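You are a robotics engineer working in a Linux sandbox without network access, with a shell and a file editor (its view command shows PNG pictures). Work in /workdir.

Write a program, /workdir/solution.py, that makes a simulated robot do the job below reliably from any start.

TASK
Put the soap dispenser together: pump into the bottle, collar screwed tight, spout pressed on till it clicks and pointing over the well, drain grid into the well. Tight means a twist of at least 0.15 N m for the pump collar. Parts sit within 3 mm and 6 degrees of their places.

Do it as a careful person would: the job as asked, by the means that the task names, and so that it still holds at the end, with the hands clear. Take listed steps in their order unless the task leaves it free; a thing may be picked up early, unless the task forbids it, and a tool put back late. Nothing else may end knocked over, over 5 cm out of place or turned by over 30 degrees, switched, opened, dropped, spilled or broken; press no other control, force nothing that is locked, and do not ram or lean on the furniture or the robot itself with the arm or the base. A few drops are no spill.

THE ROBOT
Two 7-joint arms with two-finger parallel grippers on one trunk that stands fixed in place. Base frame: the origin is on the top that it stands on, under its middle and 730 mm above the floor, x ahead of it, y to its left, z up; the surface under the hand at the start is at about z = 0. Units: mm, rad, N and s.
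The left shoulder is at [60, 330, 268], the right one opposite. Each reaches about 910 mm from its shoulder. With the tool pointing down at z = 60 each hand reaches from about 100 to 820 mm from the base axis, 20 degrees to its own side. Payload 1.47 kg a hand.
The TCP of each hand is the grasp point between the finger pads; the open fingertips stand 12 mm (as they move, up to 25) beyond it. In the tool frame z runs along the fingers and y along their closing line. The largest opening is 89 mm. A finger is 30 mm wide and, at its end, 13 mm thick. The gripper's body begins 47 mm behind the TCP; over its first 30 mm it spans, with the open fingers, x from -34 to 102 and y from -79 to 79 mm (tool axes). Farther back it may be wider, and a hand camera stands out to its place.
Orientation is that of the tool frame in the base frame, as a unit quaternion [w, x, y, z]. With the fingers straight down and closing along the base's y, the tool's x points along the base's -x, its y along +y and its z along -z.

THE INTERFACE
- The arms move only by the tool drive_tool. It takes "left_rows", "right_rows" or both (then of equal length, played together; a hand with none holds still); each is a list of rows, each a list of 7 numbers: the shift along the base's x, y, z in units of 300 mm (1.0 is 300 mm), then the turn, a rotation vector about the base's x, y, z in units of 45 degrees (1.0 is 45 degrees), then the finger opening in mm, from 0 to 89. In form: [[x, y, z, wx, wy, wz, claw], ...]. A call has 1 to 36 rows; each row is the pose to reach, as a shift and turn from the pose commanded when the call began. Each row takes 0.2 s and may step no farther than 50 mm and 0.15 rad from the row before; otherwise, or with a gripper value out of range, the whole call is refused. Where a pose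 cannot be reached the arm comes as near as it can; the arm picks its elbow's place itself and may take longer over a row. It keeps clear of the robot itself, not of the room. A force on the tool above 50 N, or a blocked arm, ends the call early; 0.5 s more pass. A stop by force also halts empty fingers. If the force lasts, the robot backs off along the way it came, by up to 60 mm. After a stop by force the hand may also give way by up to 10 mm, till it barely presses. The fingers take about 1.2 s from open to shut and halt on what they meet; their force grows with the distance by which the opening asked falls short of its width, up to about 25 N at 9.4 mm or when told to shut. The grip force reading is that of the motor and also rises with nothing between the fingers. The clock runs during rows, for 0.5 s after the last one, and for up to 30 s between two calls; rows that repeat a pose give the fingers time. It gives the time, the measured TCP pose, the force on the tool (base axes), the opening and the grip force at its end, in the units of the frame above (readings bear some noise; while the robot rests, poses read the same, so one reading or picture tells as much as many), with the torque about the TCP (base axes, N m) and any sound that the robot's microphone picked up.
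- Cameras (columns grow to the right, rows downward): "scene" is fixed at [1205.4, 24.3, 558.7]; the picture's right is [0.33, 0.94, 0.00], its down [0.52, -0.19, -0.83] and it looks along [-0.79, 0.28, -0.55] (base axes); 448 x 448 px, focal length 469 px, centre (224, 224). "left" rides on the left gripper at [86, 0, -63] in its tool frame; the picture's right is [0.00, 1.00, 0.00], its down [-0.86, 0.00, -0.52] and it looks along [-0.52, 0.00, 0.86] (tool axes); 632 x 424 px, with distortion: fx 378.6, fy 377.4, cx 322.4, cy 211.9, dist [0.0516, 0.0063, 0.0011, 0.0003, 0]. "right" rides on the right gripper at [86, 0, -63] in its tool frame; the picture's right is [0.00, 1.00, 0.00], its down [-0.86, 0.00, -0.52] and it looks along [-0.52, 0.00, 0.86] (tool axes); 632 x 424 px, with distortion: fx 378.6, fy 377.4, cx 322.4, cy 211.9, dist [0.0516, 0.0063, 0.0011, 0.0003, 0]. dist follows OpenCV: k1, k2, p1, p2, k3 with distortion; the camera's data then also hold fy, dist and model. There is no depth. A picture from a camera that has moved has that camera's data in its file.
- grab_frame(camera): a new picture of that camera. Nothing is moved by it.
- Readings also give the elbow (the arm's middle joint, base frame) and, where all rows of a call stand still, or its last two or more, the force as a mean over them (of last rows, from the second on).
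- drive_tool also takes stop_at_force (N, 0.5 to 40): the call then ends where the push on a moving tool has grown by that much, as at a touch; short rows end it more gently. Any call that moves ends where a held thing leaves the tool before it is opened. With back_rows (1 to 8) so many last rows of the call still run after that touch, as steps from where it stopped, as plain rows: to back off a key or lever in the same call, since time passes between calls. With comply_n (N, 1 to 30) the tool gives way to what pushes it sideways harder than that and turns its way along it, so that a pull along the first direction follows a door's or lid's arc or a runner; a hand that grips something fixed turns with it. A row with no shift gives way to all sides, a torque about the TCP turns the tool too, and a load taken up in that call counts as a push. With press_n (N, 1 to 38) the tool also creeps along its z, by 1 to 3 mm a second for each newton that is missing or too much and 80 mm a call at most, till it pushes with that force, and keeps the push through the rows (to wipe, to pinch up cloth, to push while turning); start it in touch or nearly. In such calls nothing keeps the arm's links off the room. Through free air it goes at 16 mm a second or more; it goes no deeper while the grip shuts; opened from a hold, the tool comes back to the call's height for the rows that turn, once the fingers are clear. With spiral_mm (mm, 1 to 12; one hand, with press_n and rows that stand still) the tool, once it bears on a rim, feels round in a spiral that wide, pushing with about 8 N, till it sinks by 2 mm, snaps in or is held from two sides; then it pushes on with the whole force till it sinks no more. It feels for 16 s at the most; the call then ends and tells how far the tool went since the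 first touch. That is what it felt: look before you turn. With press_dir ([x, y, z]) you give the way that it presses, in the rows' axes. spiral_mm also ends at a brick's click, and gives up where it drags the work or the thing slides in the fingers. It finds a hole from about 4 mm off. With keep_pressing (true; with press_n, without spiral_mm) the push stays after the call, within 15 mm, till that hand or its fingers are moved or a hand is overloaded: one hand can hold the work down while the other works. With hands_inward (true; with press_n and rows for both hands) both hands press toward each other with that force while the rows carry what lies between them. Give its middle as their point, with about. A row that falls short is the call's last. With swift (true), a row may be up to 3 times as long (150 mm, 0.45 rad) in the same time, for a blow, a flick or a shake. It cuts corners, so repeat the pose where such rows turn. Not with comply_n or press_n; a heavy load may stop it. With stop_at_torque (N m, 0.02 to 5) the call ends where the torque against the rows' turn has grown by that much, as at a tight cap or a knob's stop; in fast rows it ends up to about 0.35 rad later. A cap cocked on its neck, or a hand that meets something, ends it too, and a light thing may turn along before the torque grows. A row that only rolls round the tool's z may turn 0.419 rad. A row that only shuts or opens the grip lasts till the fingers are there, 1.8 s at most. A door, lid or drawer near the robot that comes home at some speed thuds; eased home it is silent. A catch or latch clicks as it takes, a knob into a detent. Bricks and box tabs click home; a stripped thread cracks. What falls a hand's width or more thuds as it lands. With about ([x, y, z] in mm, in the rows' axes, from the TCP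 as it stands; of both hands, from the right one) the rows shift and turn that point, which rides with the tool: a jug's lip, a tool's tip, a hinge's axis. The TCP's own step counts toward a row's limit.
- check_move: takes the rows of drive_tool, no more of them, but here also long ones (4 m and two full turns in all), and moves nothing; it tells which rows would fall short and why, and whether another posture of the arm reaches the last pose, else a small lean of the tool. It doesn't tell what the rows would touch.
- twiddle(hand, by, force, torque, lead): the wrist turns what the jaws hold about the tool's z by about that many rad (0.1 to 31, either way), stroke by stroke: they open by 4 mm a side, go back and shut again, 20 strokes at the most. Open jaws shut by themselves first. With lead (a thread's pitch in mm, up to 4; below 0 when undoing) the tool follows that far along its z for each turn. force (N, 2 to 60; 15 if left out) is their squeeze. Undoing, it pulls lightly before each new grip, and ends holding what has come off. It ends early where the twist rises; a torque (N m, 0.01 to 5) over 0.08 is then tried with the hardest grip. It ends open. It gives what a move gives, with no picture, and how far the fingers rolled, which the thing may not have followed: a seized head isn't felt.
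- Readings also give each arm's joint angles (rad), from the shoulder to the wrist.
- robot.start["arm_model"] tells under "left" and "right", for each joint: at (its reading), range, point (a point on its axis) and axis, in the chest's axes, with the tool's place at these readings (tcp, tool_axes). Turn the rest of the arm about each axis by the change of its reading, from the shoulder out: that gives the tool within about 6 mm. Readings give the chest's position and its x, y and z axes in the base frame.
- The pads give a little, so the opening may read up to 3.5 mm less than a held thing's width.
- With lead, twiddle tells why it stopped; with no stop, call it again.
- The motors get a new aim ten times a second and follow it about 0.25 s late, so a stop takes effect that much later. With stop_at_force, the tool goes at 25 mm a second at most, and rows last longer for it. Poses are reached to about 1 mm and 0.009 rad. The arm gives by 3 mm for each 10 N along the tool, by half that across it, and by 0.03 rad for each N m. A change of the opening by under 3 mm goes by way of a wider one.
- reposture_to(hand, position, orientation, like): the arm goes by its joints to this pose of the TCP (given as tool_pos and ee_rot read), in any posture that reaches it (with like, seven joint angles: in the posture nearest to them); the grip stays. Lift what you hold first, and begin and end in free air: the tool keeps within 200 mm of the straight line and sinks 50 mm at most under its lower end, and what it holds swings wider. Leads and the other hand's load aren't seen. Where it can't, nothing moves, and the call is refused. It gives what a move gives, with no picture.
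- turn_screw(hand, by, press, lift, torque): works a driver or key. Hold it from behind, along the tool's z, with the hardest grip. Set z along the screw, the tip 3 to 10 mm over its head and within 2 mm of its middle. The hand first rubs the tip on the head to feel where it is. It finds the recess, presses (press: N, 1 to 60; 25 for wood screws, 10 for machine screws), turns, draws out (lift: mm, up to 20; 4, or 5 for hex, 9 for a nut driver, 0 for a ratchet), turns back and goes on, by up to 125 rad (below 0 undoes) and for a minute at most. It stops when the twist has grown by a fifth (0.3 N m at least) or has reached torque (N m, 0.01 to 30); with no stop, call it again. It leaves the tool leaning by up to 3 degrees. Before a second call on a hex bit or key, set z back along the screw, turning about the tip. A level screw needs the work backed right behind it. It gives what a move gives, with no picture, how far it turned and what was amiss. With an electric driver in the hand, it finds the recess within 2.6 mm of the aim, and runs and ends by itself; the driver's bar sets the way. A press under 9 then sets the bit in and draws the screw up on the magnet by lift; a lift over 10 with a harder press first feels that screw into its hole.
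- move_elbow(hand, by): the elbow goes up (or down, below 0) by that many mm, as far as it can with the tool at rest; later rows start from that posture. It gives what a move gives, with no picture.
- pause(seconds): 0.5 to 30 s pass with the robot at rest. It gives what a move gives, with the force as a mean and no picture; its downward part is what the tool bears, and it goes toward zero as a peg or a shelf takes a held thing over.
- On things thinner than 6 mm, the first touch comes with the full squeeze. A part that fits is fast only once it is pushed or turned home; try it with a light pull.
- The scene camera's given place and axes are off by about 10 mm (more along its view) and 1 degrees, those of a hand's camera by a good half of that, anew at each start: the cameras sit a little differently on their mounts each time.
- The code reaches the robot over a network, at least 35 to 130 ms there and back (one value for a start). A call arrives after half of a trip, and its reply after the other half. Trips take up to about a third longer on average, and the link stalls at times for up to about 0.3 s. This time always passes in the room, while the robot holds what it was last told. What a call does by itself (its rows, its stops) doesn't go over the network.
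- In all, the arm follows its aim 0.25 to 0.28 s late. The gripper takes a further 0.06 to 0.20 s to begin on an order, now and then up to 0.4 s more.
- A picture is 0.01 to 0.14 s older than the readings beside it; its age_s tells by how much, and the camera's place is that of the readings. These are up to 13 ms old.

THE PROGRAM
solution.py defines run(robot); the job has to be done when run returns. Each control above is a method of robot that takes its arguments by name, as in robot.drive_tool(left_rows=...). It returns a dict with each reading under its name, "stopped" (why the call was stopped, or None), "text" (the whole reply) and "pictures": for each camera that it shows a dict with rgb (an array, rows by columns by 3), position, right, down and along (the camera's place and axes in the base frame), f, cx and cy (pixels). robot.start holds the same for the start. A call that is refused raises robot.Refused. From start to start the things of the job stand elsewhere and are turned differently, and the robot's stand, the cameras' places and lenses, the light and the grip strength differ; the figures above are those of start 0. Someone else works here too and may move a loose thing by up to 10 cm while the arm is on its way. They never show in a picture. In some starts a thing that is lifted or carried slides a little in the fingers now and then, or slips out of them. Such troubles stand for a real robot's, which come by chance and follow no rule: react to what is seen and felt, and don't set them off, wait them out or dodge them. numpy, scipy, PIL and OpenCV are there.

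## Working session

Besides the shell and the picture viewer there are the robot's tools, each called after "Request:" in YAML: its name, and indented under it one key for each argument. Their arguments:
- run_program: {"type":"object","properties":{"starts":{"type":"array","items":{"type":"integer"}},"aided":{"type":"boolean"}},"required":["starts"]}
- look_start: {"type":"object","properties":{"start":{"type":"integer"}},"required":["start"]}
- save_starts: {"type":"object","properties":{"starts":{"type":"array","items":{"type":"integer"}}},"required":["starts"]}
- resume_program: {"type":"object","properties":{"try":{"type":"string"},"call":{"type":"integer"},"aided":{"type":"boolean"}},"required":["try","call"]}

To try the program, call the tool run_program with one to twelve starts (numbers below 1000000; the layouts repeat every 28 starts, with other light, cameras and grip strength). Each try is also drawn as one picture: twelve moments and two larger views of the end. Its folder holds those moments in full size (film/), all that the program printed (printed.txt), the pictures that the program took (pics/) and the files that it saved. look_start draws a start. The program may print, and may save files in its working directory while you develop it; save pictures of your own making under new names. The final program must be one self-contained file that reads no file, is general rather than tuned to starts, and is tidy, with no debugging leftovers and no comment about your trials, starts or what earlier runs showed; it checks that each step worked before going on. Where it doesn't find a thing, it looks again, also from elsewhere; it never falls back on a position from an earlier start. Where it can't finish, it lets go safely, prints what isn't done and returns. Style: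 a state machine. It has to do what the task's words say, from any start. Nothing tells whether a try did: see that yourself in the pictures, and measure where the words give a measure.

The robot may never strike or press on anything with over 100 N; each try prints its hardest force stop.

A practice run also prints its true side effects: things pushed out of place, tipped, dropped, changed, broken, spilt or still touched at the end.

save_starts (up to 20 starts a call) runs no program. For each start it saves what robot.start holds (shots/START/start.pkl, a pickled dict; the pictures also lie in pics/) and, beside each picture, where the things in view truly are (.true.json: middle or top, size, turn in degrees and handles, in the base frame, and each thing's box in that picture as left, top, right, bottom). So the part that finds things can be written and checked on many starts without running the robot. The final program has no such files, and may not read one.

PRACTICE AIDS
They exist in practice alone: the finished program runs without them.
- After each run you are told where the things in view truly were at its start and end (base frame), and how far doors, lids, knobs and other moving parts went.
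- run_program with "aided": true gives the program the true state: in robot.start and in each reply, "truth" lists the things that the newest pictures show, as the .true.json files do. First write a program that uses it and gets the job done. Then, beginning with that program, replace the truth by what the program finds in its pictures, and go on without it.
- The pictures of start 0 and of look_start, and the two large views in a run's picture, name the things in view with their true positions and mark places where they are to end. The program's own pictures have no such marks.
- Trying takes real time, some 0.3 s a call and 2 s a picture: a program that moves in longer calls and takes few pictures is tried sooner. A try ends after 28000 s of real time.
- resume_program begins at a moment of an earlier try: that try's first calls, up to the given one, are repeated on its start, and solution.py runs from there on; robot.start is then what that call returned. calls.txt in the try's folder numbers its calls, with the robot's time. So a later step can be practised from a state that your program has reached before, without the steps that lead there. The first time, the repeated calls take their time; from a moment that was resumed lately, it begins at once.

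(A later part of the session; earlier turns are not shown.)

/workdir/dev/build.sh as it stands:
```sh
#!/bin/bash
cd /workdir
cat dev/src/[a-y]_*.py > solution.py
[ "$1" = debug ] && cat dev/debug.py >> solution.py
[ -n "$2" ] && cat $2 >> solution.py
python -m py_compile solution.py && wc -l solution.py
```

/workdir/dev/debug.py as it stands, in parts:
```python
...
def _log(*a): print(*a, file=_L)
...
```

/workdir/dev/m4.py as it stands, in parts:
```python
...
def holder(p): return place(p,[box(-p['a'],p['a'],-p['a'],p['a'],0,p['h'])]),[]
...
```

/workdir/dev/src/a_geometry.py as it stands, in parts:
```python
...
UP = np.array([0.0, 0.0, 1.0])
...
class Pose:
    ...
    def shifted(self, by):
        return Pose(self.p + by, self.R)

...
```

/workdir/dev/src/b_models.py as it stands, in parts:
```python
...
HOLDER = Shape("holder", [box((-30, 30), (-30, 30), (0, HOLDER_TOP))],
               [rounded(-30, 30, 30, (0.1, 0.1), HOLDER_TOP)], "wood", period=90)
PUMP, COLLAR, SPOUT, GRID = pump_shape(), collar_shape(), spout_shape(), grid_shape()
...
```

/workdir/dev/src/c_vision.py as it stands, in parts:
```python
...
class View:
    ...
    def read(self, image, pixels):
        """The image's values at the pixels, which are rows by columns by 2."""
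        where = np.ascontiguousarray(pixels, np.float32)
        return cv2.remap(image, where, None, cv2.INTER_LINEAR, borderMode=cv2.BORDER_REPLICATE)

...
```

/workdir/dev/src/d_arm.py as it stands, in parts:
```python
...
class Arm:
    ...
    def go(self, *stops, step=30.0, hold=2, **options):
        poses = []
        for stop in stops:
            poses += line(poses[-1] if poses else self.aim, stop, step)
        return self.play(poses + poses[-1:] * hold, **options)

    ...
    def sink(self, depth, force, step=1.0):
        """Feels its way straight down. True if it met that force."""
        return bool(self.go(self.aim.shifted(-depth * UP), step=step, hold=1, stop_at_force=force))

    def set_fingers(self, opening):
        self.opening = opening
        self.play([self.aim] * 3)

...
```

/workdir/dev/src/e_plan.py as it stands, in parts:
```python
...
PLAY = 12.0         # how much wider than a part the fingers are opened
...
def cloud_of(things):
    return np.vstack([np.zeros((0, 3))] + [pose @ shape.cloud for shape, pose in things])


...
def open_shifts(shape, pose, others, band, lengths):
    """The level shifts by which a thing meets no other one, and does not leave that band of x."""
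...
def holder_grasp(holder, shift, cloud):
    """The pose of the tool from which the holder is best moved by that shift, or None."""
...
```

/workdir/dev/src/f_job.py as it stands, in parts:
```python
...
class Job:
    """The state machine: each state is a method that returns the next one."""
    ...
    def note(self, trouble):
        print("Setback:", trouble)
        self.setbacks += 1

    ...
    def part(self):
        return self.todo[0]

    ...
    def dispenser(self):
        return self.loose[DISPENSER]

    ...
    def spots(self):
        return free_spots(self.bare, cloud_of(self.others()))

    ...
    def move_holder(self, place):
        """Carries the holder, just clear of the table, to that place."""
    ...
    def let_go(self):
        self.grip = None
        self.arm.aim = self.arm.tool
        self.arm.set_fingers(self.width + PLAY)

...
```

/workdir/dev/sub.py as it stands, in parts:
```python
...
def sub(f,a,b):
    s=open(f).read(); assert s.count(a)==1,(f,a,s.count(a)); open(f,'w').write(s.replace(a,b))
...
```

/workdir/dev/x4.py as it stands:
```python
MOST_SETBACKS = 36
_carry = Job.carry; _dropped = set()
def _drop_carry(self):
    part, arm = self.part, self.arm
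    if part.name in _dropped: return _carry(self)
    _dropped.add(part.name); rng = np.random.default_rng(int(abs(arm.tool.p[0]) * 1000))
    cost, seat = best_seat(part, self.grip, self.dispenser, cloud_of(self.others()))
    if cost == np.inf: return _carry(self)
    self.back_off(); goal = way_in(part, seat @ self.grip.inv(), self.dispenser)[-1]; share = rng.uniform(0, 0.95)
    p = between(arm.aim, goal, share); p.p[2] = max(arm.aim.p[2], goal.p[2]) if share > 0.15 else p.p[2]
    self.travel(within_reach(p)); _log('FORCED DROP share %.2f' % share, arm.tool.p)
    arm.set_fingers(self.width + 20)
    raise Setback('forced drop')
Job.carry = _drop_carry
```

```bash
cd /workdir; cat dev/src/f_job.py
```

```text
# ---------------------------------------------------------------------------- the job

OVERVIEWS = [viewpoint(np.array([x, y, 0.0]), heading, lean, distance) for x, y, heading, lean, distance in (
    (660, 360, 0, 22, 400), (660, 100, 0, 22, 400), (690, 230, 0, 30, 320), (660, -60, -30, 25, 360),
    (660, 540, 20, 25, 360), (500, 460, 0, 15, 400), (500, 120, 0, 15, 400))]
SPAN = (170, 280)       # how far from its middle an overview is searched
SEEN, LIKELY, SURE = 0.6, 0.7, 0.8  # the credit needed where a thing is expected, in two views, and in one
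MOST_SETBACKS = 18
COLLAR_DOWN = 94.0


class Job:
    """The state machine: each state is a method that returns the next one."""

    def __init__(self, robot):
        self.arm = Arm(robot)
        self.todo = list(PARTS)
        self.loose = {}         # shape: its pose in the base frame
        self.fitted = {}        # shape: its pose in the dispenser's frame
        self.missing = set()    # things that were not where they had been
        self.dropped = set()    # parts that may lie anyhow
        self.bare = np.zeros(len(CELLS), bool)      # where the table has been seen with nothing on it
        self.failed = []        # grasps that did not work out
        self.grip = None        # the held part's pose in the tool's frame
        self.width = 0.0        # its width between the pads
        self.errand = None      # the state that takes the held part on
        self.seat = None        # where it is to go, in the dispenser's frame
        self.last_seen = None   # where a dropped part left the fingers
        self.holder_home = None     # where the holder stood, if it has been moved out of the way
        self.way_back = []      # the poses by which the hand gets clear of where it is
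        self.screwings = 0
        self.tight = False
        self.setbacks = 0
        self.setbacks_in_hand = 0

    def run(self):
        state = self.prepare
        while state and self.setbacks < MOST_SETBACKS + 4:
            try:
                state = state()
            except (Setback, self.arm.robot.Refused) as trouble:
                self.note(trouble)
                state = self.recover
        if self.todo:
            print("Not done:", ", ".join(part.name for part in self.todo))

    def note(self, trouble):
        print("Setback:", trouble)
        self.setbacks += 1

    # ------------------------------------------------------------ what is known

    @property
    def part(self):
        return self.todo[0]

    @property
    def dispenser(self):
        return self.loose[DISPENSER]

    def others(self, shape=None):
        """All known things but this one and the held one, each as shape and pose."""
        things = list(self.loose.items()) + [(s, self.dispenser @ pose) for s, pose in self.fitted.items()]
        return [(s, pose) for s, pose in things if s is not shape]

    def spots(self):
        return free_spots(self.bare, cloud_of(self.others()))

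    def blockers(self, shape):
        held = [(self.part.shape, self.arm.tool @ self.grip)] if self.grip else []
        return self.others(shape) + held

    def refresh(self, views, shape):
        """Measures a loose thing anew."""
        known = self.loose[shape]
        doubt = ON_TABLE if shape.period or known.tilt > 10 else (30, 30, 0, 0, 0, 0)
        score, pose = best_fit(views, shape, [known], doubt, self.blockers(shape), share=0.15)
        if score < (SEEN if np.linalg.norm(known.step_to(pose)) < 8 else SURE):
            self.missing.add(shape)
            raise Setback("the %s is not where it was" % shape.name)
        self.loose[shape] = pose

    def measure_grip(self, view):
        """Measures how the part lies in the fingers."""
        score, pose = fit_in_hand(view, self.part.shape, view.tool @ self.grip, self.others())
        if score < SEEN - 0.05:
            raise Setback("the %s is not seen in the fingers" % self.part.name)
        self.grip = view.tool.inv() @ pose

    def sits_right(self, views, part):
        """Measures a part on the dispenser."""
        shape, threaded = part.shape, part.shape is COLLAR and self.screwings > 0
        starts = [self.fitted[shape] @ Pose((0, 0, z), turn("z", yaw))
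                  for z in (0, -5, 5, -10) for yaw in ((0, -8, 8) if shape is SPOUT else (0,))]
        doubt = (2, 2, 3, 2, 2, 10 if shape.period else 0)
        score, pose = best_fit(views, shape, [self.dispenser @ start for start in starts], doubt, self.others(shape))
        if score < SEEN:
            if not threaded:
                self.lose(shape, self.dispenser @ self.fitted.pop(shape).p)
            raise Setback("the %s is not seen on the dispenser" % shape.name)
        pose = self.fitted[shape] = self.dispenser.inv() @ pose
        shift = pose.p - part.seat.p
        angle = max(pose.tilt, abs(wrap(pose.yaw, shape.period)) if shape.period else 0)
        placed = np.linalg.norm(shift[:2]) < 2.5 and shift[2] < 3.3 and angle < 4
        return threaded or (placed and (self.arm.clicked or shape is not SPOUT))

    def lose(self, shape, place):
        self.dropped.add(shape)
        self.last_seen = place

    def guesses(self, view, centre, span, rests):
        """Poses at which the view may show the next part near the centre, wherever it fell, resting in these ways."""
        part, shape = self.part, self.part.shape
        places = [(centre * (1, 1, 0), span, self.others(shape)), (self.dispenser @ (WELL_X, 0, WELL_FLOOR), (50, 50), ())]
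        poses = [self.dispenser @ part.seat]
        if shape in (COLLAR, SPOUT):
            places.append((self.loose[HOLDER] @ (0, 0, HOLDER_TOP), (30, 30), ()))
        else:
            places.append((self.dispenser @ (WELL_X, 0, WELL_RIM), (50, 50), ()))
        if shape is PUMP:
            poses.append(self.loose[HOLDER] @ IN_HOLDER)
        for (place, extent, others), rest in itertools.product(places, rests):
            if (np.abs(place - centre)[:2] < np.add(span, extent)).all():
                poses += candidates(view, shape, rest.shifted(place[2] * UP), place, extent, others, count=3)
        if shape is COLLAR:
            poses += [pose @ Pose(2 * shape.middle, OVERTURNED) for pose in poses if abs(pose.tilt - 90) < 45]
        return [pose for pose in poses if (np.abs(pose @ shape.middle - centre)[:2] < np.add(span, 5)).all()]

    def leads(self, view):
        """The places in an overview that look most like the next part."""
        shape = self.part.shape
        fits = [scored_fit([view], shape, start, ON_TABLE, self.others(), share=0.5)
                for start in self.guesses(view, view.aim, SPAN, self.part.rests)]
        return [pose @ shape.middle for score, pose in sorted(fits, key=first_of, reverse=True)[:6] if score > 0.5]

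    def identify(self, views, lead):
        """The credit and the pose of the next part near that point, lying flat or else leaning on something."""
        shape, others = self.part.shape, self.others()

        def starts(rests):
            poses = [pose for view in views for pose in self.guesses(view, lead, (45, 45), rests)]
            return sorted(poses, key=lambda pose: -sum(credit(view, shape, pose, others) for view in views))[:30]

        flat = best_fit(views, shape, starts(self.part.rests), ON_TABLE, others)
        if flat[0] > LIKELY:
            return flat
        askew = fit_askew(views, shape, starts(self.part.rests + self.part.leanings), others)
        return askew if askew[0] > flat[0] + 0.08 else flat

    # ------------------------------------------------------------ moves

    def travel(self, goal):
        """Out of where it is, up as far as is needed, across, and down to the goal."""
        arm = self.arm
        self.back_off()
        cloud = cloud_of(self.others())
        load = self.grip @ self.part.shape.corners if self.grip else None
        for level in range(100 if self.grip else 200, 400, 10):
            ends = [within_reach(Pose((*pose.p[:2], max(pose.p[2], level)), pose.R)) for pose in (arm.aim, goal)]
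            if all(clearance(pose, max(arm.gap, arm.opening), cloud, load) > 17 for pose in line(*ends, 20)):
                break
        arm.move(*ends)
        if ends[1].p[2] > goal.p[2] + 1:
            arm.move(goal, step=5, stop_at_force=5)

    def back_off(self):
        way, self.way_back = [pose for pose in self.way_back if pose.p[2] > self.arm.aim.p[2] + 1], []
        if way:
            self.arm.move(*way, step=10)

    def look_from(self, tool):
        self.back_off()
        if not self.grip:
            self.arm.opening = OPEN
        self.travel(tool)
        return self.arm.look()

    def look_round(self, point):
        """Two close views of the point from different sides."""
        cloud, views = cloud_of(self.others()), []
        for heading in azimuth(point) + np.array([-50, 50]):
            vantages = [within_reach(viewpoint(point, heading, 0, distance)) for distance in range(180, 400, 20)]
            views.append(self.look_from(next((v for v in vantages if clearance(v, OPEN, cloud) > 19), vantages[-1])))
        return views

    def look_at_dispenser(self):
        """Two views from the side and from the well's end, by which it is measured anew."""
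        target, yaw = self.dispenser @ (-10, 0, 85), self.dispenser.yaw
        headings = sorted((wrap(yaw - 90, 180), wrap(yaw) if abs(wrap(yaw)) < 125 else wrap(yaw + 180)),
                          key=lambda heading: abs(heading - heading_of(self.arm.aim.R)))
        views = [self.look_from(within_reach(viewpoint(target, heading, 8, 230))) for heading in headings]
        self.refresh(views, DISPENSER)
        return views

    def take(self, shape, tool):
        """Comes down to this grasp, measuring the thing anew on the way, and closes the fingers on it."""
        arm, hold = self.arm, self.loose[shape].inv() @ tool
        self.back_off()
        arm.opening = self.width + PLAY
        self.travel(way_down(shape, tool)[0])
        self.refresh([arm.look()], shape)
        self.way_back = way_down(shape, self.loose[shape] @ hold)[::-1]
        arm.move(self.way_back[0], step=5, stop_at_force=4)
        self.refresh([arm.look()], shape)
        arm.approach(self.loose[shape] @ hold)
        arm.set_fingers(0)
        if abs(arm.gap - self.width) > 3.5:
            self.let_go()
            raise Setback("the fingers did not close on the " + shape.name)

    def move_holder(self, place):
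        """Carries the holder, just clear of the table, to that place."""
        arm = self.arm
        tool = holder_grasp(self.loose[HOLDER], place.p - self.loose[HOLDER].p, cloud_of(self.others(HOLDER)))
        if not tool:
            raise Setback("there is no room to take the holder")
        self.width = HOLDER_WIDTH
        self.take(HOLDER, tool)
        hold, raised = arm.tool.inv() @ self.loose[HOLDER], arm.aim.shifted(3 * UP)
        if not arm.go(raised, raised.shifted(place.p - self.loose[HOLDER].p), step=4, stop_at_force=8):
            arm.sink(8, force=4)
        self.loose[HOLDER] = Pose((arm.tool @ hold).p * (1, 1, 0), self.loose[HOLDER].R)
        self.let_go()
        self.way_back = way_down(HOLDER, arm.aim)[::-1]

    def drag(self, way):
        """Draws the next part along the table with the shut fingertips pressed on its top."""
        arm, shape = self.arm, self.part.shape
        if not way:
            raise Setback("there is no room to take the " + shape.name)
        first, last = way
        self.back_off()
        arm.opening = 0
        self.travel(way_down(shape, first)[0])
        self.way_back = way_down(shape, first)[::-1]
        self.lose(shape, last @ (0, 0, fingertip(0)))
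        arm.move(self.way_back[0], first.shifted(6 * UP), step=4, stop_at_force=4)
        arm.sink(14, force=2.5)
        arm.go(arm.aim.shifted(last.p - first.p), step=4, press_n=4, press_dir=(-UP).tolist())
        arm.aim = arm.tool
        self.way_back = way_down(shape, arm.aim)[::-1]

    def let_go(self):
        self.grip = None
        self.arm.aim = self.arm.tool
        self.arm.set_fingers(self.width + PLAY)

    # ------------------------------------------------------------ states: finding things

    def prepare(self):
        self.arm.park_right()
        self.arm.reposture(OVERVIEWS[0])
        return self.calibrate

    def calibrate(self):
        """Finds the camera's true seat on the hand from views of the dispenser."""
        for overview in OVERVIEWS:
            views = [self.look_from(overview)]
            score, pose = best_fit(views, DISPENSER, candidates(views[0], DISPENSER, Pose(), views[0].aim, SPAN, ()),
                                   ON_TABLE, (), share=0.5)
            if score > SURE - 0.05:
                break
        else:
            raise Setback("the dispenser was not found")
        mount = Pose()
        for x, z, heading, lean, distance in ((0, 50, -90, 15, 300), (-30, 70, -85, 0, 240), (-30, 70, 0, 0, 240),
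                                              (-30, 70, 85, 0, 240), (0, 50, 90, 15, 300)):
            views.append(self.look_from(within_reach(viewpoint(pose @ (x, 0, z), heading, lean, distance))))
            views[-1].remount(mount)
            pose, mount = fit(views, DISPENSER, pose, ON_TABLE, reaches=(22, 14, 8, 4), mount=mount)
        pose, mount = fit(views, DISPENSER, pose, ON_TABLE, reaches=(4, 3, 2, 2), mount=mount)
        if min(credit(view, DISPENSER, pose) for view in views) < SEEN + 0.1:
            raise Setback("the views of the dispenser don't agree")
        self.arm.mount, self.loose[DISPENSER] = mount, pose
        return self.survey

    def survey(self):
        """Finds the things that stand on the table, and the free places between them."""
        arm, current = self.arm, self.part.shape if self.todo else None
        elsewhere = {PUMP, *self.fitted, *self.dropped, current if self.grip else None}
        scores = {shape: SURE for shape in (DISPENSER, HOLDER, GRID, COLLAR, SPOUT) if shape not in elsewhere}
        self.missing = set(scores)
        for number, overview in enumerate(OVERVIEWS):
            if number and max(abs(arm.joints[0]), abs(arm.joints[2])) > 1.0:
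                arm.reposture(arm.aim)
            view = self.look_from(overview)
            self.bare |= bare_cells(view)
            for shape in scores:
                others = [thing for thing in self.blockers(shape) if thing[0] not in self.missing]
                starts = [self.loose[shape]] if shape in self.loose else []
                starts += candidates(view, shape, Pose(), view.aim, SPAN, others)
                score, pose = best_fit([view], shape, starts, ON_TABLE, others, share=0.5)
                if score > scores[shape]:
                    scores[shape], self.loose[shape] = score, pose
                    self.missing.discard(shape)
                if shape is HOLDER and shape in self.loose and current is PUMP and not (self.grip or self.fitted):
                    self.loose[PUMP] = self.loose[HOLDER] @ IN_HOLDER
            if number and not self.missing & {DISPENSER, HOLDER, current}:
                break
        if DISPENSER in self.missing or HOLDER not in self.loose:
            raise Setback("the dispenser or the holder was not found")
        for shape in self.missing - {HOLDER}:
            self.loose.pop(shape, None)
        if self.grip:
            return self.errand
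        if not self.todo:
            return self.tidy
        if current in self.fitted:
            return self.inspect
        return self.search if current in self.dropped or current in self.missing else self.pick

    def search(self):
        """Finds the next part where it has fallen or was laid down, in whatever way it lies."""
        shape, tried, score, pose = self.part.shape, [], 0.0, None
        self.loose.pop(shape, None)
        well = self.dispenser @ (WELL_X, 0, 15)
        near = well if self.last_seen is None else np.r_[self.last_seen[:2], 15]
        overviews = sorted(OVERVIEWS[:2], key=lambda tool: abs(tool.p[1] - near[1])) + OVERVIEWS[2:]
        for number, overview in enumerate(overviews):
            for lead in self.leads(self.look_from(overview)) + [near, well] * (number == 1):
                if score < LIKELY and all(np.linalg.norm((lead - other)[:2]) > 30 for other in tried):
                    tried.append(lead)
                    score, pose = best_of([(score, pose), self.identify(self.look_round(lead), lead)])
            if score > (SEEN + 0.03 if number else LIKELY):
                self.loose[shape] = pose
                return self.pick
        self.setbacks += MOST_SETBACKS // 3
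        raise Setback("the %s was not found" % shape.name)

    # ------------------------------------------------------------ states: fitting a part

    def pick(self):
        """Takes the part for fitting it or, where it lies badly for that, for laying it down better."""
        arm, part, shape = self.arm, self.part, self.part.shape
        pose, cloud = self.loose[shape], cloud_of(self.others(shape))
        tool, self.width = best_grasp(part, pose, self.dispenser, cloud, self.failed), part.width
        self.errand = self.carry if tool else self.lay_down
        if not tool:
            tool, self.width = best_handle(part, pose, cloud, self.failed) or (None, 0)
        if not tool:
            self.failed = []
            return self.make_room
        self.failed.append(tool)
        self.take(shape, tool)
        self.failed.pop()
        self.grip = arm.tool.inv() @ self.loose.pop(shape)
        if self.errand == self.carry:
            self.grip = squared(part, self.grip)
        arm.clicked &= shape is not SPOUT
        at_its_place = np.linalg.norm((self.dispenser @ part.seat.p - pose.p)[:2]) < 30
        self.way_back = way_in(part, arm.aim, self.dispenser)[1:] if at_its_place else way_up(part, arm.aim)
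        self.setbacks_in_hand = 0
        return self.errand

    def carry(self):
        """Brings the held part over its place."""
        part = self.part
        cost, seat = best_seat(part, self.grip, self.dispenser, cloud_of(self.others()))
        if cost == np.inf:
            return self.lay_down
        self.seat = self.dispenser.inv() @ seat
        self.travel(way_in(part, seat @ self.grip.inv(), self.dispenser)[-1])
        return self.align

    def align(self):
        """Looks at the held part and its place, and lines them up."""
        arm, part = self.arm, self.part
        for _ in range(6):
            view = arm.look()
            self.measure_grip(view)
            if len(Edges(view, DISPENSER, self.dispenser, self.blockers(DISPENSER), 3).points) > 175:
                self.refresh([view], DISPENSER)
            way = way_in(part, self.dispenser @ self.seat @ self.grip.inv(), self.dispenser)
            miss = arm.tool.step_to(way[1])
            shift, swing = np.linalg.norm(miss[:3]), np.linalg.norm(miss[3:])
            if shift < 4 and swing < 2:
                self.way_back = way[1:]
                return self.insert
            if strain(way, part.width, cloud_of(self.others())) == np.inf:
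                break
            self.way_back = way[2:]
            arm.move(way[2] if swing > 5 else way[1], step=4, stop_at_force=4)
        raise Setback("the %s could not be lined up" % part.name)

    def insert(self):
        """Lowers the part into its place, giving way to what pushes it aside; the spout is pressed till it clicks."""
        arm, part = self.arm, self.part
        goal = self.dispenser @ self.seat @ self.grip.inv()
        arm.approach(goal.shifted((part.snug + 4) * UP), step=3)
        for attempt in range(6):
            force = 3.5 + (1.5 * attempt if part.shape is SPOUT else 0)
            touched = arm.sink(max(arm.tool.p[2] - goal.p[2], 0) + 7, force, step=1.2)
            short = arm.tool.p[2] - goal.p[2]
            if arm.clicked if part.shape is SPOUT else touched and short < 0.28 * part.snug:
                return self.release
            if not touched or short < -5:
                break
            arm.go(arm.aim.shifted(0.25 * np.clip(arm.force, -4, 4) * (1, 1, 0)), hold=1)
        self.missing.add(DISPENSER)
        raise Setback("the %s did not go home" % part.name)

    def release(self):
        arm, part = self.arm, self.part
        self.fitted[part.shape] = self.dispenser.inv() @ arm.tool @ self.grip
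        self.let_go()
        self.way_back = way_in(part, arm.aim, self.dispenser)[1:]
        return self.inspect

    def inspect(self):
        """Checks the part on the dispenser, and chooses what it still needs."""
        views = self.look_at_dispenser()
        if self.part.shape is GRID:
            self.todo.insert(0, PARTS[-2])
            if self.sits_right(views, self.part):
                self.todo.pop(0)
        part, shape = self.part, self.part.shape
        if not self.sits_right(views, part):
            self.note("the %s does not sit right" % part.name)
            self.loose[shape] = self.dispenser @ self.fitted.pop(shape)
            self.lose(shape, self.loose[shape].p)
            return self.pick if self.setbacks < MOST_SETBACKS else self.tidy
        if shape is COLLAR and not (self.tight and self.fitted[shape].p[2] < COLLAR_DOWN + 2.5):
            return self.screw if self.screwings < 4 else self.tidy
        self.todo.pop(0)
        return self.survey if self.todo else self.tidy

    def screw(self):
        """Runs the collar down its thread, then tightens it in a short stroke."""
        arm, part = self.arm, self.part
        height = min(self.fitted[COLLAR].p[2], part.seat.p[2])

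        def grasp():
            collar = Pose(self.dispenser @ (NECK_X, 0, height))
            return collar @ part.hold(aimed(azimuth(collar.p)))

        arm.opening = 54
        self.travel(grasp().shifted(55 * UP))
        self.refresh([arm.look()], DISPENSER)
        self.way_back = [arm.aim]
        arm.approach(grasp())
        start, torque = arm.tool.p[2], max(0.25 - 0.04 * self.screwings, 0.17)
        turns = max(height - COLLAR_DOWN, 0) / PITCH + 0.6
        self.screwings += 1
        self.tight = any(arm.twiddle(turns / 2, 0.07) for _ in range(2)) and arm.twiddle(0.08, torque)
        self.fitted[COLLAR] = Pose((NECK_X, 0, max(height + arm.tool.p[2] - start, COLLAR_DOWN)))
        return self.inspect

    # ------------------------------------------------------------ states: troubles and the end

    def recover(self):
        """Gets clear, and goes on with the held part or from a new look at everything."""
        arm = self.arm
        if self.grip:
            self.setbacks_in_hand += 1
            arm.set_fingers(0)
            if arm.gap < 2:
                print("The %s has slipped out of the fingers." % self.part.name)
                self.lose(self.part.shape, arm.tool.p)
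                self.let_go()
        self.back_off()
        spent = self.setbacks >= MOST_SETBACKS
        if self.grip and (spent or self.setbacks_in_hand > 3):
            self.errand = self.lay_down
        if self.grip and DISPENSER not in self.missing:
            return self.errand
        arm.go(within_reach(Pose((*arm.aim.p[:2], max(arm.aim.p[2], 260)), arm.aim.R)), step=15, stop_at_force=10)
        if spent:
            return self.lay_down if self.grip else self.tidy
        return self.survey if DISPENSER in self.loose else self.calibrate

    def lay_down(self):
        """Sets the held part on a free place of the table, righted as far as the hand can lean."""
        arm, part = self.arm, self.part
        self.errand = self.lay_down
        tool = best_release(part, self.grip, self.width, self.spots(), cloud_of(self.others()), arm.tool.p)
        self.travel(within_reach(tool.shifted(50 * UP)))
        self.way_back = [arm.aim]
        if not arm.go(tool.shifted(8 * UP), step=5, hold=0, stop_at_force=3):
            arm.sink(20, force=3)
        self.lose(part.shape, arm.tool.p)
        self.let_go()
        self.way_back = [within_reach(arm.aim @ Pose((0, 0, -35)))]
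        self.note("the %s was laid down to be taken anew" % part.name)
        return self.recover

    def make_room(self):
        """Gets at a part that the hand has no room to take: moves the holder away, or else the part."""
        part, pose, holder = self.part, self.loose[self.part.shape], self.loose[HOLDER]
        band = (self.dispenser.p[0], self.spots()[:, 0].max())
        others = [thing for thing in self.others(part.shape) if thing[0] is not HOLDER]
        place = best_holder_place(part, pose, holder, others, band)
        if place:
            self.holder_home = self.holder_home or holder
            self.move_holder(place)
        else:
            self.drag(best_drag(part, pose, self.others(part.shape), band))
        self.note("room had to be made for taking the " + part.name)
        return self.recover

    def tidy(self):
        """Puts the holder back where it stood."""
        if not self.holder_home or np.linalg.norm(self.holder_home.p - self.loose[HOLDER].p) < 15:
            return self.finish
        self.setbacks += 1
        self.move_holder(self.holder_home)
        return self.survey if self.setbacks < MOST_SETBACKS else self.finish

    def finish(self):
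        self.travel(OVERVIEWS[0])
        return None


def run(robot):
    Job(robot).run()
```

```bash
cd /workdir; cat dev/debug.py; cat dev/st.sh dev/lg.sh dev/sub.py; cat dev/off.py; ls runs | tail -30
```

```text
# ==== practice only: logging ====
import pickle as _pk, time as _tm, traceback as _tb
np.set_printoptions(precision=2, suppress=True, linewidth=220)
_L = open('log.txt', 'w', buffering=1); _S = dict(n=0, truth={}, state='', job=None)
_TN = {'soap dispenser': DISPENSER, 'pump holder': HOLDER, 'pump collar': COLLAR, 'pump spout': SPOUT, 'drain grid': GRID, 'soap pump': PUMP}
_NM = {v: k for k, v in _TN.items()}
def _log(*a): print(*a, file=_L)
def _ps(p): return '%s yaw %.1f tilt %.1f' % (p.p, p.yaw, p.tilt) if p else None
def _tr(shape):
    t = _S['truth'].get(_NM[shape])
    if not t: return ''
    c = np.array(t['centre'][:2], float)
    if shape is SPOUT and t['tilt'] < 20: c -= 22.5 * turn('z', t['yaw'])[:2, 0]
    return ' TRUE %s z%s yaw %s tilt %s' % (c, t['foot_top_z'], t['yaw'], t['tilt'])
class _Robot:
    def __init__(s, r): s._r = r; s.start = r.start; s.Refused = r.Refused; s.k = 0
    def __getattr__(s, name):
        f = getattr(s._r, name)
        def call(**kw):
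            s.k += 1; rep = f(**kw)
            if name == 'grab_frame':
                _S['truth'] = {**(_S['truth'] if _S['state'] in ('survey', 'search', 'inspect') else {}), **{t['name']: t for t in rep.get('truth') or []}}; _S['n'] += 1; j = _S['job']
                d = dict(rep['pictures'][kw['camera']]); d['rep'] = {k: v for k, v in j.arm.reply.items() if k not in ('pictures', 'arm_model')}; d['truth'] = rep.get('truth')
                pk = lambda p: p and (p.p, p.R)
                d['job'] = dict(mount=pk(j.arm.mount), grip=pk(j.grip), loose={_NM[k]: pk(v) for k, v in j.loose.items()}, fitted={_NM[k]: pk(v) for k, v in j.fitted.items()}, part=j.todo and j.part.name, state=_S['state'])
                _S['n'] == 1 and _log(list(rep)); nm = 'v%02d_%s_%s' % (_S['n'], j.part.name if j.todo else 'end', _S['state']); _pk.dump(d, open(nm + '.pkl', 'wb')); _log('  #%d look' % s.k, nm)
            elif 'left_tool_pos' in rep:
                t = tool_pose(rep, 'left'); ex = [l for l in rep['text'].split('\n') if l and not l.startswith(('left_', 'right_', 'chest', 'time', 'stopped', 'left joints allow', 'right joints allow'))]
                _log('  #%d %s%s t%.0f' % (s.k, name[:5], len(kw.get('left_rows', [])) or '', rep['time']), t.p, 'h%.1f l%.1f' % (heading_of(t.R), np.degrees(np.arcsin(t.R[2, 0]))), 'F', rep.get('left_mean force', rep['left_contact_force']), 'Tz', rep['left_ft_torque'][2], 'gap', rep['left_finger_gap'], rep['left_gripper_force'], 'J', np.round(rep['left_joint angles'], 1), (rep['stopped'] or '')[:70], ex or '')
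            return rep
        return call
def _wrap(name, after):
    f = getattr(Job, name)
    def g(self, *a, **k):
        r = f(self, *a, **k); after(self, r, *a); return r
    setattr(Job, name, g)
_bf = best_fit
def best_fit(views, shape, *a, **k):
    r = _bf(views, shape, *a, **k)
    if _S['state'] in ('survey', 'calibrate'): _S.setdefault('det', []).append('%s %.2f' % (shape.name[:4], r[0]))
    elif _S['state'] != 'search' or len(views) > 1: _log('    fit', shape.name, 'credit %.2f' % r[0], _ps(r[1]), _tr(shape))
    return r
_fh = fit_in_hand
def fit_in_hand(view, shape, known, others):
    r = _fh(view, shape, known, others); _log('    held', shape.name, 'credit %.2f change %.1f' % (r[0], np.linalg.norm(known.step_to(r[1]))), _ps(r[1]), _tr(shape)); return r
_wrap('sits_right', lambda j, r, v, part: _log('    fitted', part.name, r, j.fitted[part.shape].p - part.seat.p, _ps(j.fitted[part.shape])))
_wrap('note', lambda j, r, t: _log('!! SETBACK', t))
_wrap('measure_grip', lambda j, r, v: _log('    grip', j.grip.p, 'axis', j.grip.R[:, 2] * 57.3))
_ap = Arm.approach
def _approach(self, goal, **k):
    _ap(self, goal, **k); _log('    approach miss', self.tool.step_to(goal))
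Arm.approach = _approach
_wrap('calibrate', lambda j, r: _log('    mount', _S.pop('det'), Pose().step_to(j.arm.mount), _ps(j.dispenser), _tr(DISPENSER)))
_wrap('survey', lambda j, r: [_log('    scores', _S.pop('det'), len(j.spots()))] + [_log('    found', s.name, _ps(p), _tr(s)) for s, p in j.loose.items()])
def _state(name):
    f = getattr(Job, name)
    def g(self):
        _S['state'] = name; _log('==', name, self.part.name if self.todo else '', 'real %.0f' % (_tm.time() - _S['t0']))
        return f(self)
    setattr(Job, name, g)
import inspect as _in
for _n, _f in list(vars(Job).items()):
    if callable(_f) and _n in 'tidy align search lay_down make_room put_back retake tap prepare calibrate survey pick carry insert press release inspect screw tighten advance recover finish set_down review point regrasp unscrew give_up'.split(): _state(_n)
def run(robot):
    _S['t0'] = _tm.time(); _S['job'] = j = Job(_Robot(robot))
    try: j.run()
    except Exception: _log(_tb.format_exc()); print(_tb.format_exc()[-600:])
    _log('end real %.0f' % (_tm.time() - _S['t0']))
#!/bin/bash
# state sequence of a run
grep -E "^(==|!!|end)" /workdir/runs/$1_start$2/log.txt | sed 's/ real [0-9]*//; s/^== //; s/!! SETBACK \(.*\)/[\1]/' | awk '{ if ($0 ~ /^\[/) printf "%s ", $0; else { if ($2!=p) printf "\n %s: ", $2; p=$2; printf "%s ", $1 } }'; echo
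#!/bin/bash
# lg.sh RUN START from-pattern [to-pattern] [keepJ]
f=/workdir/runs/$1_start$2/log.txt
sed -n "/$3/,/${4:-^end real}/p" $f | sed "s/stopped in row \([0-9]*\) (left hand): the force on the tool c.*/FSTOP\1/; s/ real [0-9]*//; s/, /,/g; s/  */ /g" | { [ -z "$5" ] && sed "s/J \[[^]]*\]//" || cat; } | cut -c1-${W:-175}
A,B,C,D,E_,F=['/workdir/dev/src/'+n for n in ('a_geometry.py','b_models.py','c_vision.py','d_arm.py','e_plan.py','f_job.py')]
def sub(f,a,b):
    s=open(f).read(); assert s.count(a)==1,(f,a,s.count(a)); open(f,'w').write(s.replace(a,b))
def cut(f,a,z,b):
    s=open(f).read(); i=s.index(a); j=s.index(z,i); open(f,'w').write(s[:i]+b+s[j:])
import sys,glob,pickle,time,json,os
os.environ.setdefault('OMP_NUM_THREADS','1')
src=''.join(open(f).read() for f in sorted(glob.glob('/workdir/dev/src/[a-y]_*.py')))
exec(compile(src,'sol','exec'))
np.set_printoptions(precision=2,suppress=True,linewidth=200)
def qmat(q): return Rotation.from_quat([q[1],q[2],q[3],q[0]]).as_matrix()
M4=Pose().nudged(np.r_[-3.6,-3.2,3.0,np.degrees([-7.9e-3,-7.3e-3,-3.5e-3])])
def load(f,mount=M4):
    p=pickle.load(open(f,'rb'))
    if 'pictures' in p: rep=p; p=p['pictures']['left']
    else: rep=p['rep']
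    v=View(p,Pose(rep['left_tool_pos'],qmat(rep['left_ee_rot'])),rep['left_finger_gap'],mount); v.raw=p['rgb']; v.truth=p.get('truth'); v.name=f; return v
def V(r,*ns): return [load(f'runs/{r}_start4/{n}.pkl') for n in ns]
def P(x,y,yaw,z=0): return Pose((x,y,z),turn('z',yaw))
def overlay(v,items,size=(632,424),crop=True,fingers=False):
    es=[Edges(v,s,p,o,3) for s,p,o in items]
    q=np.vstack([e.pixels for e in es]) if es else np.zeros((0,2))
    if crop and len(q): lo=q.min(0)-12; hi=q.max(0)+12; Z=min(size[0]/(hi-lo)[0],size[1]/(hi-lo)[1])
    else: lo=np.zeros(2); Z=size[0]/632
    A=np.array([[Z,0,-lo[0]*Z],[0,Z,-lo[1]*Z]])
    im=cv2.warpAffine(v.raw,A,size,flags=cv2.INTER_CUBIC)
    for e in es:
        hit=((np.abs(e.offsets)<e.tolerance)&(e.strengths>FAINTEST)).any(1)
        for p,h in zip(e.pixels,hit): cv2.circle(im,tuple(np.round((p-lo)*Z).astype(int).tolist()),1,(0,255,0) if h else (255,0,0),-1)
    if fingers:
        m=cv2.warpAffine(v.fingers*255,A,size)>127
        cs,_=cv2.findContours(m.astype(np.uint8),cv2.RETR_LIST,cv2.CHAIN_APPROX_NONE); cv2.drawContours(im,cs,-1,(255,255,0),1)
    cv2.putText(im,'/'.join(v.name.split('/')[-2:])+' '+' '.join('%.2f'%e.support() for e in es),(3,12),0,.42,(255,255,0),1)
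    return im
def sheet(ims,out,cols=3):
    ims=list(ims)
    while len(ims)%cols: ims.append(ims[0]*0)
    cv2.imwrite(out,np.vstack([np.hstack(ims[k:k+cols]) for k in range(0,len(ims),cols)])[:,:,::-1])
def cal13(s):
    a=pickle.load(open('dev/cal13.pkl','rb'))[s]; return Pose(a[0],a[1]),Pose(a[2],a[3])
NAMES={'soap dispenser':DISPENSER,'pump holder':HOLDER,'pump collar':COLLAR,'pump spout':SPOUT,'drain grid':GRID}
def tpose(t):
    q=P(*t['centre'][:2],t['yaw'],t['foot_top_z'][0])
    return q@Pose((-22.5,0,0)) if t['name']=='pump spout' else q
def layout(s):
    T={}
    for c in ('scene','left','right'):
        for t in json.load(open(f'shots/{s}/pics/000_{c}.true.json'))['things']: T[t['name']]=t
    return T
def lean_of(R): return np.degrees(np.arcsin(R[2,0]))

ALL=dict(NAMES); ALL['soap pump']=PUMP; NM={v:k for k,v in ALL.items()}
def loadj(f):
    d=pickle.load(open(f,'rb')); j=d['job']; up=lambda a: a and Pose(*a)
    v=load(f,up(j['mount'])); v.grip=up(j['grip']); v.loose={ALL[k]:up(a) for k,a in j['loose'].items()}; v.fitted={ALL[k]:up(a) for k,a in j['fitted'].items()}
    v.part=next((p for p in PARTS if p.name==j['part']),None); v.T={t['name']:t for t in v.truth or []}
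    v.things=list(v.loose.items())+[(s,v.loose[DISPENSER]@p) for s,p in v.fitted.items()]
    if v.grip: v.things.append((v.part.shape,v.tool@v.grip))
    return v
def rest(v,s): return [t for t in v.things if t[0] is not s]
def g1(pat): return sorted(glob.glob(pat))[0]
016_start6
017_start5
018_start5
019_start5
020_start5
021_start0
021_start1
021_start10
021_start11
021_start3
021_start6
021_start8
021_start9
022_start12
022_start13
022_start14
022_start15
022_start16
022_start17
022_start18
022_start19
022_start20
022_start21
022_start22
022_start23
023_start14
024_start24
024_start25
024_start26
024_start27
```

```bash
cd /workdir; cp -r dev/src dev/old/src5; cat > /tmp/ch8.py <<'EOF'
exec(open('/workdir/dev/sub.py').read())
sub(F,'''                state = self.recover
        if self.todo:
''','''                state = self.recover
        if self.grip:
            self.abandon()
        if self.todo:
''')
sub(F,'''        self.arm.set_fingers(self.width + PLAY)

''','''        self.arm.set_fingers(self.width + PLAY)

    def abandon(self):
        """Sets the held part gently on whatever is under it, and lifts the hand."""
        self.arm.sink(self.arm.tool.p[2], force=3, step=5)
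        self.let_go()
        self.arm.go(self.arm.aim.shifted(100 * UP), step=5, stop_at_force=10)

''')
EOF
python /tmp/ch8.py
cat > dev/x5.py <<'EOF'
MOST_SETBACKS = 14
_pick = Job.pick; _once = []
def _pick5(self):
    if self.part.shape is not SPOUT or _once: return _pick(self)
    _once.append(1); holder = self.loose[HOLDER]; band = (self.dispenser.p[0], self.spots()[:, 0].max())
    others = self.others(HOLDER); cloud = cloud_of(others)
    shifts = [s for s in open_shifts(HOLDER, holder, others, band, (70, 100)) if holder_grasp(holder, s, cloud)]
    _log('FORCED HOLDER MOVE', band, len(shifts))
    if not shifts: return _pick(self)
    s = shifts[int(abs(holder.p[0]) * 1000) % len(shifts)]; _log('shift', s)
    self.holder_home = holder; self.move_holder(holder.shifted(s)); self.note('forced room'); return self.recover
Job.pick = _pick5
EOF
dev/build.sh debug dev/x5.py
```

```text
1706 solution.py
```

Request:
run_program:
  starts: [2,7]
  aided: true

```text
start 2: the program ran to its end; ended at 570 s after 184 calls; force stops 0; side effects: none; picture: runs/025_start2/film.png
truly, at the start (base frame, mm): soap dispenser middle [607.0, 307.0, 53.0], turned 86.0 degrees; soap pump middle [731.0, 81.0, 73.0], turned 81.0 degrees; drain grid middle [664.0, 497.0, 17.0], turned 78.0 degrees; pump collar middle [695.0, -17.0, 9.0], turned 102.0 degrees; pump spout middle [655.0, 144.0, 12.0], turned 78.0 degrees; tea towel middle [452.0, -20.0, 3.0]; egg middle [418.0, 267.0, 26.0], turned 77.0 degrees; egg middle [418.0, 317.0, 26.0], turned 77.0 degrees; side plate middle [420.0, 300.0, 10.0], turned 90.0 degrees; spray bottle trigger middle [502.0, -342.0, 225.0], turned to -0.0 degrees (shut 0.0, open 20.0); measuring jug middle [200.0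, -20.0, 73.0], turned -120.0 degrees; mug middle [170.0, 220.0, 48.0], turned -130.0 degrees; pump holder middle [731.0, 81.0, 48.0], turned 81.0 degrees; spray bottle middle [470.0, -360.0, 135.0], turned -150.0 degrees; kitchen scale middle [240.0, -280.0, 9.0], turned -90.0 degrees
truly, at the end (base frame, mm): soap dispenser middle [608.0, 305.0, 53.0], turned 84.0 degrees; soap pump middle [602.0, 247.0, 81.0], turned 84.0 degrees; drain grid middle [612.0, 344.0, 25.0], turned 84.0 degrees; pump collar middle [602.0, 247.0, 102.0], turned 87.0 degrees; pump spout middle [604.0, 270.0, 150.0], turned 84.0 degrees; spray bottle trigger middle [502.0, -342.0, 225.0], turned to -0.0 degrees (shut 0.0, open 20.0); egg middle [418.0, 317.0, 26.0], turned 77.0 degrees; spray bottle middle [470.0, -360.0, 135.0], turned -150.0 degrees; egg middle [418.0, 267.0, 26.0], turned 77.0 degrees; pump holder middle [732.0, 82.0, 48.0], turned 81.0 degrees; side plate middle [420.0, 300.0, 10.0], turned 90.0 degrees
truly, parts that move: spray bottle trigger turns from 0 (shut) to 20 (open) degrees: -0 at the start, -0 to -0 on the way, -0 at the end
Setback: the collar is not where it was
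Setback: forced room

start 7: the program ran to its end; ended at 584 s after 191 calls; force stops 0; side effects: none; picture: runs/025_start7/film.png
truly, at the start (base frame, mm): soap dispenser middle [591.0, 283.0, 53.0], turned 94.0 degrees; soap pump middle [652.0, 91.0, 73.0], turned 109.0 degrees; drain grid middle [655.0, 480.0, 17.0], turned 133.0 degrees; pump collar middle [752.0, 81.0, 9.0], turned 127.0 degrees; pump spout middle [751.0, 169.0, 12.0], turned 86.0 degrees; egg middle [418.0, 317.0, 26.0], turned 77.0 degrees; measuring jug middle [200.0, -20.0, 73.0], turned -120.0 degrees; tea towel middle [452.0, -20.0, 3.0]; side plate middle [420.0, 300.0, 10.0], turned 90.0 degrees; egg middle [418.0, 267.0, 26.0], turned 77.0 degrees; pump holder middle [652.0, 91.0, 48.0], turned 109.0 degrees; spray bottle middle [470.0, -360.0, 135.0], turned -150.0 degrees; kitchen scale middle [240.0, -280.0, 9.0], turned -90.0 degrees; mug middle [170.0, 220.0, 48.0], turned -130.0 degrees
truly, at the end (base frame, mm): soap dispenser middle [592.0, 283.0, 53.0], turned 94.0 degrees; soap pump middle [596.0, 225.0, 81.0], turned 123.0 degrees; drain grid middle [590.0, 321.0, 25.0], turned -87.0 degrees; pump collar middle [595.0, 225.0, 102.0], turned 141.0 degrees; pump spout middle [594.0, 248.0, 150.0], turned 94.0 degrees; pump holder middle [653.0, 89.0, 48.0], turned 109.0 degrees; egg middle [418.0, 317.0, 26.0], turned 77.0 degrees; spray bottle middle [470.0, -360.0, 135.0], turned -150.0 degrees; egg middle [418.0, 267.0, 26.0], turned 77.0 degrees; side plate middle [420.0, 300.0, 10.0], turned 90.0 degrees
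Setback: forced room
```

```bash
cd /workdir; dev/st.sh 025 2; dev/st.sh 025 7; dev/lg.sh 025 2 "FORCED HOLDER" "== pick" | head -50; dev/lg.sh 025 2 "== tidy" | head -60
```

```text
 pump: prepare calibrate survey pick carry align insert release inspect 
 collar: survey pick [the collar is not where it was] recover survey pick carry align insert release inspect screw inspect 
 spout: survey [forced room] recover survey pick carry align insert release inspect 
 grid: survey pick carry align insert release inspect 
 : tidy survey tidy finish end 

 pump: prepare calibrate survey pick carry align insert release inspect 
 collar: survey pick carry align insert release inspect screw inspect 
 spout: survey [forced room] recover survey pick carry align insert release inspect 
 grid: survey pick carry align insert release inspect 
 : tidy survey tidy finish end 
FORCED HOLDER MOVE (np.float64(608.0541071831257),np.float64(752.0)) 19
shift [ -0. -100. 0.]
 #100 drive7 t367 [724.5 80.2 199.9] h-8.9 l15.9 F [0.36,-0.13,-0.18] Tz -0.02 gap 71.8 0.1  
 #101 drive12 t370 [724. 83.9 155. ] h-8.9 l15.9 F [-0.03,0.1,-0.14] Tz -0.03 gap 71.8 0.0  
 #102 look v32_spout_survey
 #103 drive12 t373 [724.4 83.1 111. ] h-8.9 l15.9 F [-0.11,-0.43,0.07] Tz -0.01 gap 71.8 0.0  
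 #104 look v33_spout_survey
 #105 drive8 t376 [729.8 82.3 85. ] h-8.9 l15.9 F [-0.01,0.08,-0.2] Tz 0.06 gap 71.8 0.1  
 #106 drive3 t377 [729.8 82.2 84. ] h-8.9 l15.9 F [-0.22,0.01,0.18] Tz 0.0 gap 71.8 0.0  
 approach miss [ 0.33 0.13 -0. 0.01 -0.08 -0.15]
 #107 drive3 t378 [729.7 82.1 84.2] h-8.9 l15.9 F [-0.08,-0.11,0.25] Tz 0.0 gap 59.9 27.4  
 #108 drive29 t385 [731.6 -18.3 87.3] h-8.9 l15.9 F [-0.15,-0.02,-1.59] Tz -0.02 gap 59.9 27.4  
 #109 drive9 t387 [731.3 -19.2 83.9] h-8.9 l15.9 F [-0.5,0.8,0.4] Tz -0.02 gap 59.9 26.9  FSTOP7
 #110 drive3 t388 [730.3 -18.9 84. ] h-8.9 l15.9 F [-0.11,0.11,-0.23] Tz 0.03 gap 72.5 0.0  
!! SETBACK forced room
== recover spout
 #111 drive10 t391 [724.2 -16.5 153.7] h-8.9 l15.9 F [-0.08,-0.26,0.09] Tz 0.0 gap 72.5 0.0  
 #112 drive10 t396 [722.9 -17.9 259.7] h-8.9 l20.0 F [-0.24,-0.04,-0.29] Tz 0.01 gap 72.5 0.0  
== survey spout
 #113 drive16 t400 [666.5 361. 301.7] h-0.0 l22.1 F [-0.31,0.01,0.01] Tz 0.0 gap 88.7 0.0  
 #114 look v34_spout_survey
 #115 drive12 t407 [669.6 101.5 302.5] h-0.1 l22.1 F [0.11,-0.19,-0.08] Tz 0.02 gap 88.7 0.0  
 #116 look v35_spout_survey
 scores ['hold 0.98','hold 0.95','disp 0.97','hold 0.00','grid 0.96','spou 0.83','disp 0.96','hold 1.00','grid 0.43','spou 0.88'] 243
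 found dispenser [607.81 305.22 0. ] yaw 84.4 tilt 0.0 TRUE [608. 305.] z[0.0,105.0] yaw 84.0 tilt 0
 found grid [664.15 497.66 0. ] yaw 77.5 tilt 0.0 TRUE [664. 497.] z[0.0,34.0] yaw 78.0 tilt 0
 found spout [650.57 120.98 0. ] yaw 77.5 tilt 0.0 TRUE [650.32 121.99] z[0.0,24.0] yaw 78.0 tilt 0
 found holder [732.5 -19.92 0. ] yaw 80.9 tilt 0.0 TRUE [732. -19.] z[0.0,96.0] yaw 81.0 tilt 0
== pick spout
== tidy 
 #168 drive15 t532 [724.1 -18.1 198.1] h-8.7 l16.1 F [0.55,-0.23,0.15] Tz 0.01 gap 71.7 0.0  
 #169 drive12 t535 [726.1 -19.4 154. ] h-8.7 l16.1 F [-0.12,-0.32,0.06] Tz -0.02 gap 71.7 0.1  
 #170 look v50_end_tidy
 fit holder credit 1.00 [731.73 -18.98 0. ] yaw 80.9 tilt 0.0 TRUE [732. -19.] z[0.0,96.0] yaw 81.0 tilt 0
 #171 drive12 t538 [724.5 -18.2 110.5] h-9.3 l16.0 F [0.3,0.28,-0.14] Tz -0.02 gap 71.7 0.1  
 #172 look v51_end_tidy
 fit holder credit 0.98 [731.48 -19.18 0. ] yaw 81.0 tilt 0.0 TRUE [732. -19.] z[0.0,96.0] yaw 81.0 tilt 0
 #173 drive8 t540 [731.7 -19.8 82.6] h-9.3 l16.0 F [-0.09,-0.11,0.03] Tz -0.04 gap 71.7 0.1  
 #174 drive3 t542 [731.6 -19.4 83.9] h-8.7 l16.2 F [-0.13,0.18,0.28] Tz -0.01 gap 71.7 0.0  
 approach miss [-0.12 0.22 0.1 0.18 0.13 -0.28]
 #175 drive3 t544 [731.7 -19.4 83.9] h-8.7 l16.2 F [-0.01,-0.02,0.04] Tz 0.03 gap 60.0 27.6  
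 #176 drive29 t550 [731.1 81.8 87.6] h-8.7 l16.2 F [-0.21,-0.25,-1.49] Tz 0.03 gap 60.0 27.0  
 #177 drive9 t553 [731.7 81.5 84.1] h-8.7 l16.2 F [0.2,0.7,1.0] Tz -0.01 gap 60.0 27.7  FSTOP8
 #178 drive3 t554 [730.8 82.1 83.9] h-8.7 l16.2 F [0.01,-0.17,-0.32] Tz -0.01 gap 72.3 0.0  
== survey 
 #179 drive10 t557 [725.2 84.2 155.3] h-8.7 l16.2 F [0.14,0.16,0.1] Tz 0.01 gap 72.3 0.0  
 #180 drive15 t560 [666.6 361.7 303.8] h0.0 l21.8 F [-0.4,0.74,-0.03] Tz -0.01 gap 88.9 0.0  
 #181 look v52_end_survey
 #182 drive12 t565 [666.9 101.2 303.3] h0.0 l21.8 F [0.05,-0.44,0.18] Tz 0.0 gap 88.9 0.0  
 #183 look v53_end_survey
 scores ['disp 0.96','hold 0.40','disp 0.91','hold 1.00'] 645
 found dispenser [607.98 305.41 0. ] yaw 84.4 tilt 0.0 TRUE [608. 305.] z[0.0,105.0] yaw 84.0 tilt 0
 found holder [732.43 81.71 0. ] yaw 81.0 tilt 0.0 TRUE [732. 82.] z[0.0,96.0] yaw 81.0 tilt 0
== tidy 
== finish 
 #184 drive12 t570 [668.2 362.8 305.4] h0.0 l21.8 F [0.07,0.35,-0.12] Tz 0.05 gap 88.9 0.0  
end
```

```bash
cd /workdir; sed -i 's/MOST_SETBACKS = 36/MOST_SETBACKS = 24/' dev/x4.py; dev/build.sh debug dev/x4.py
```

```text
1708 solution.py
```

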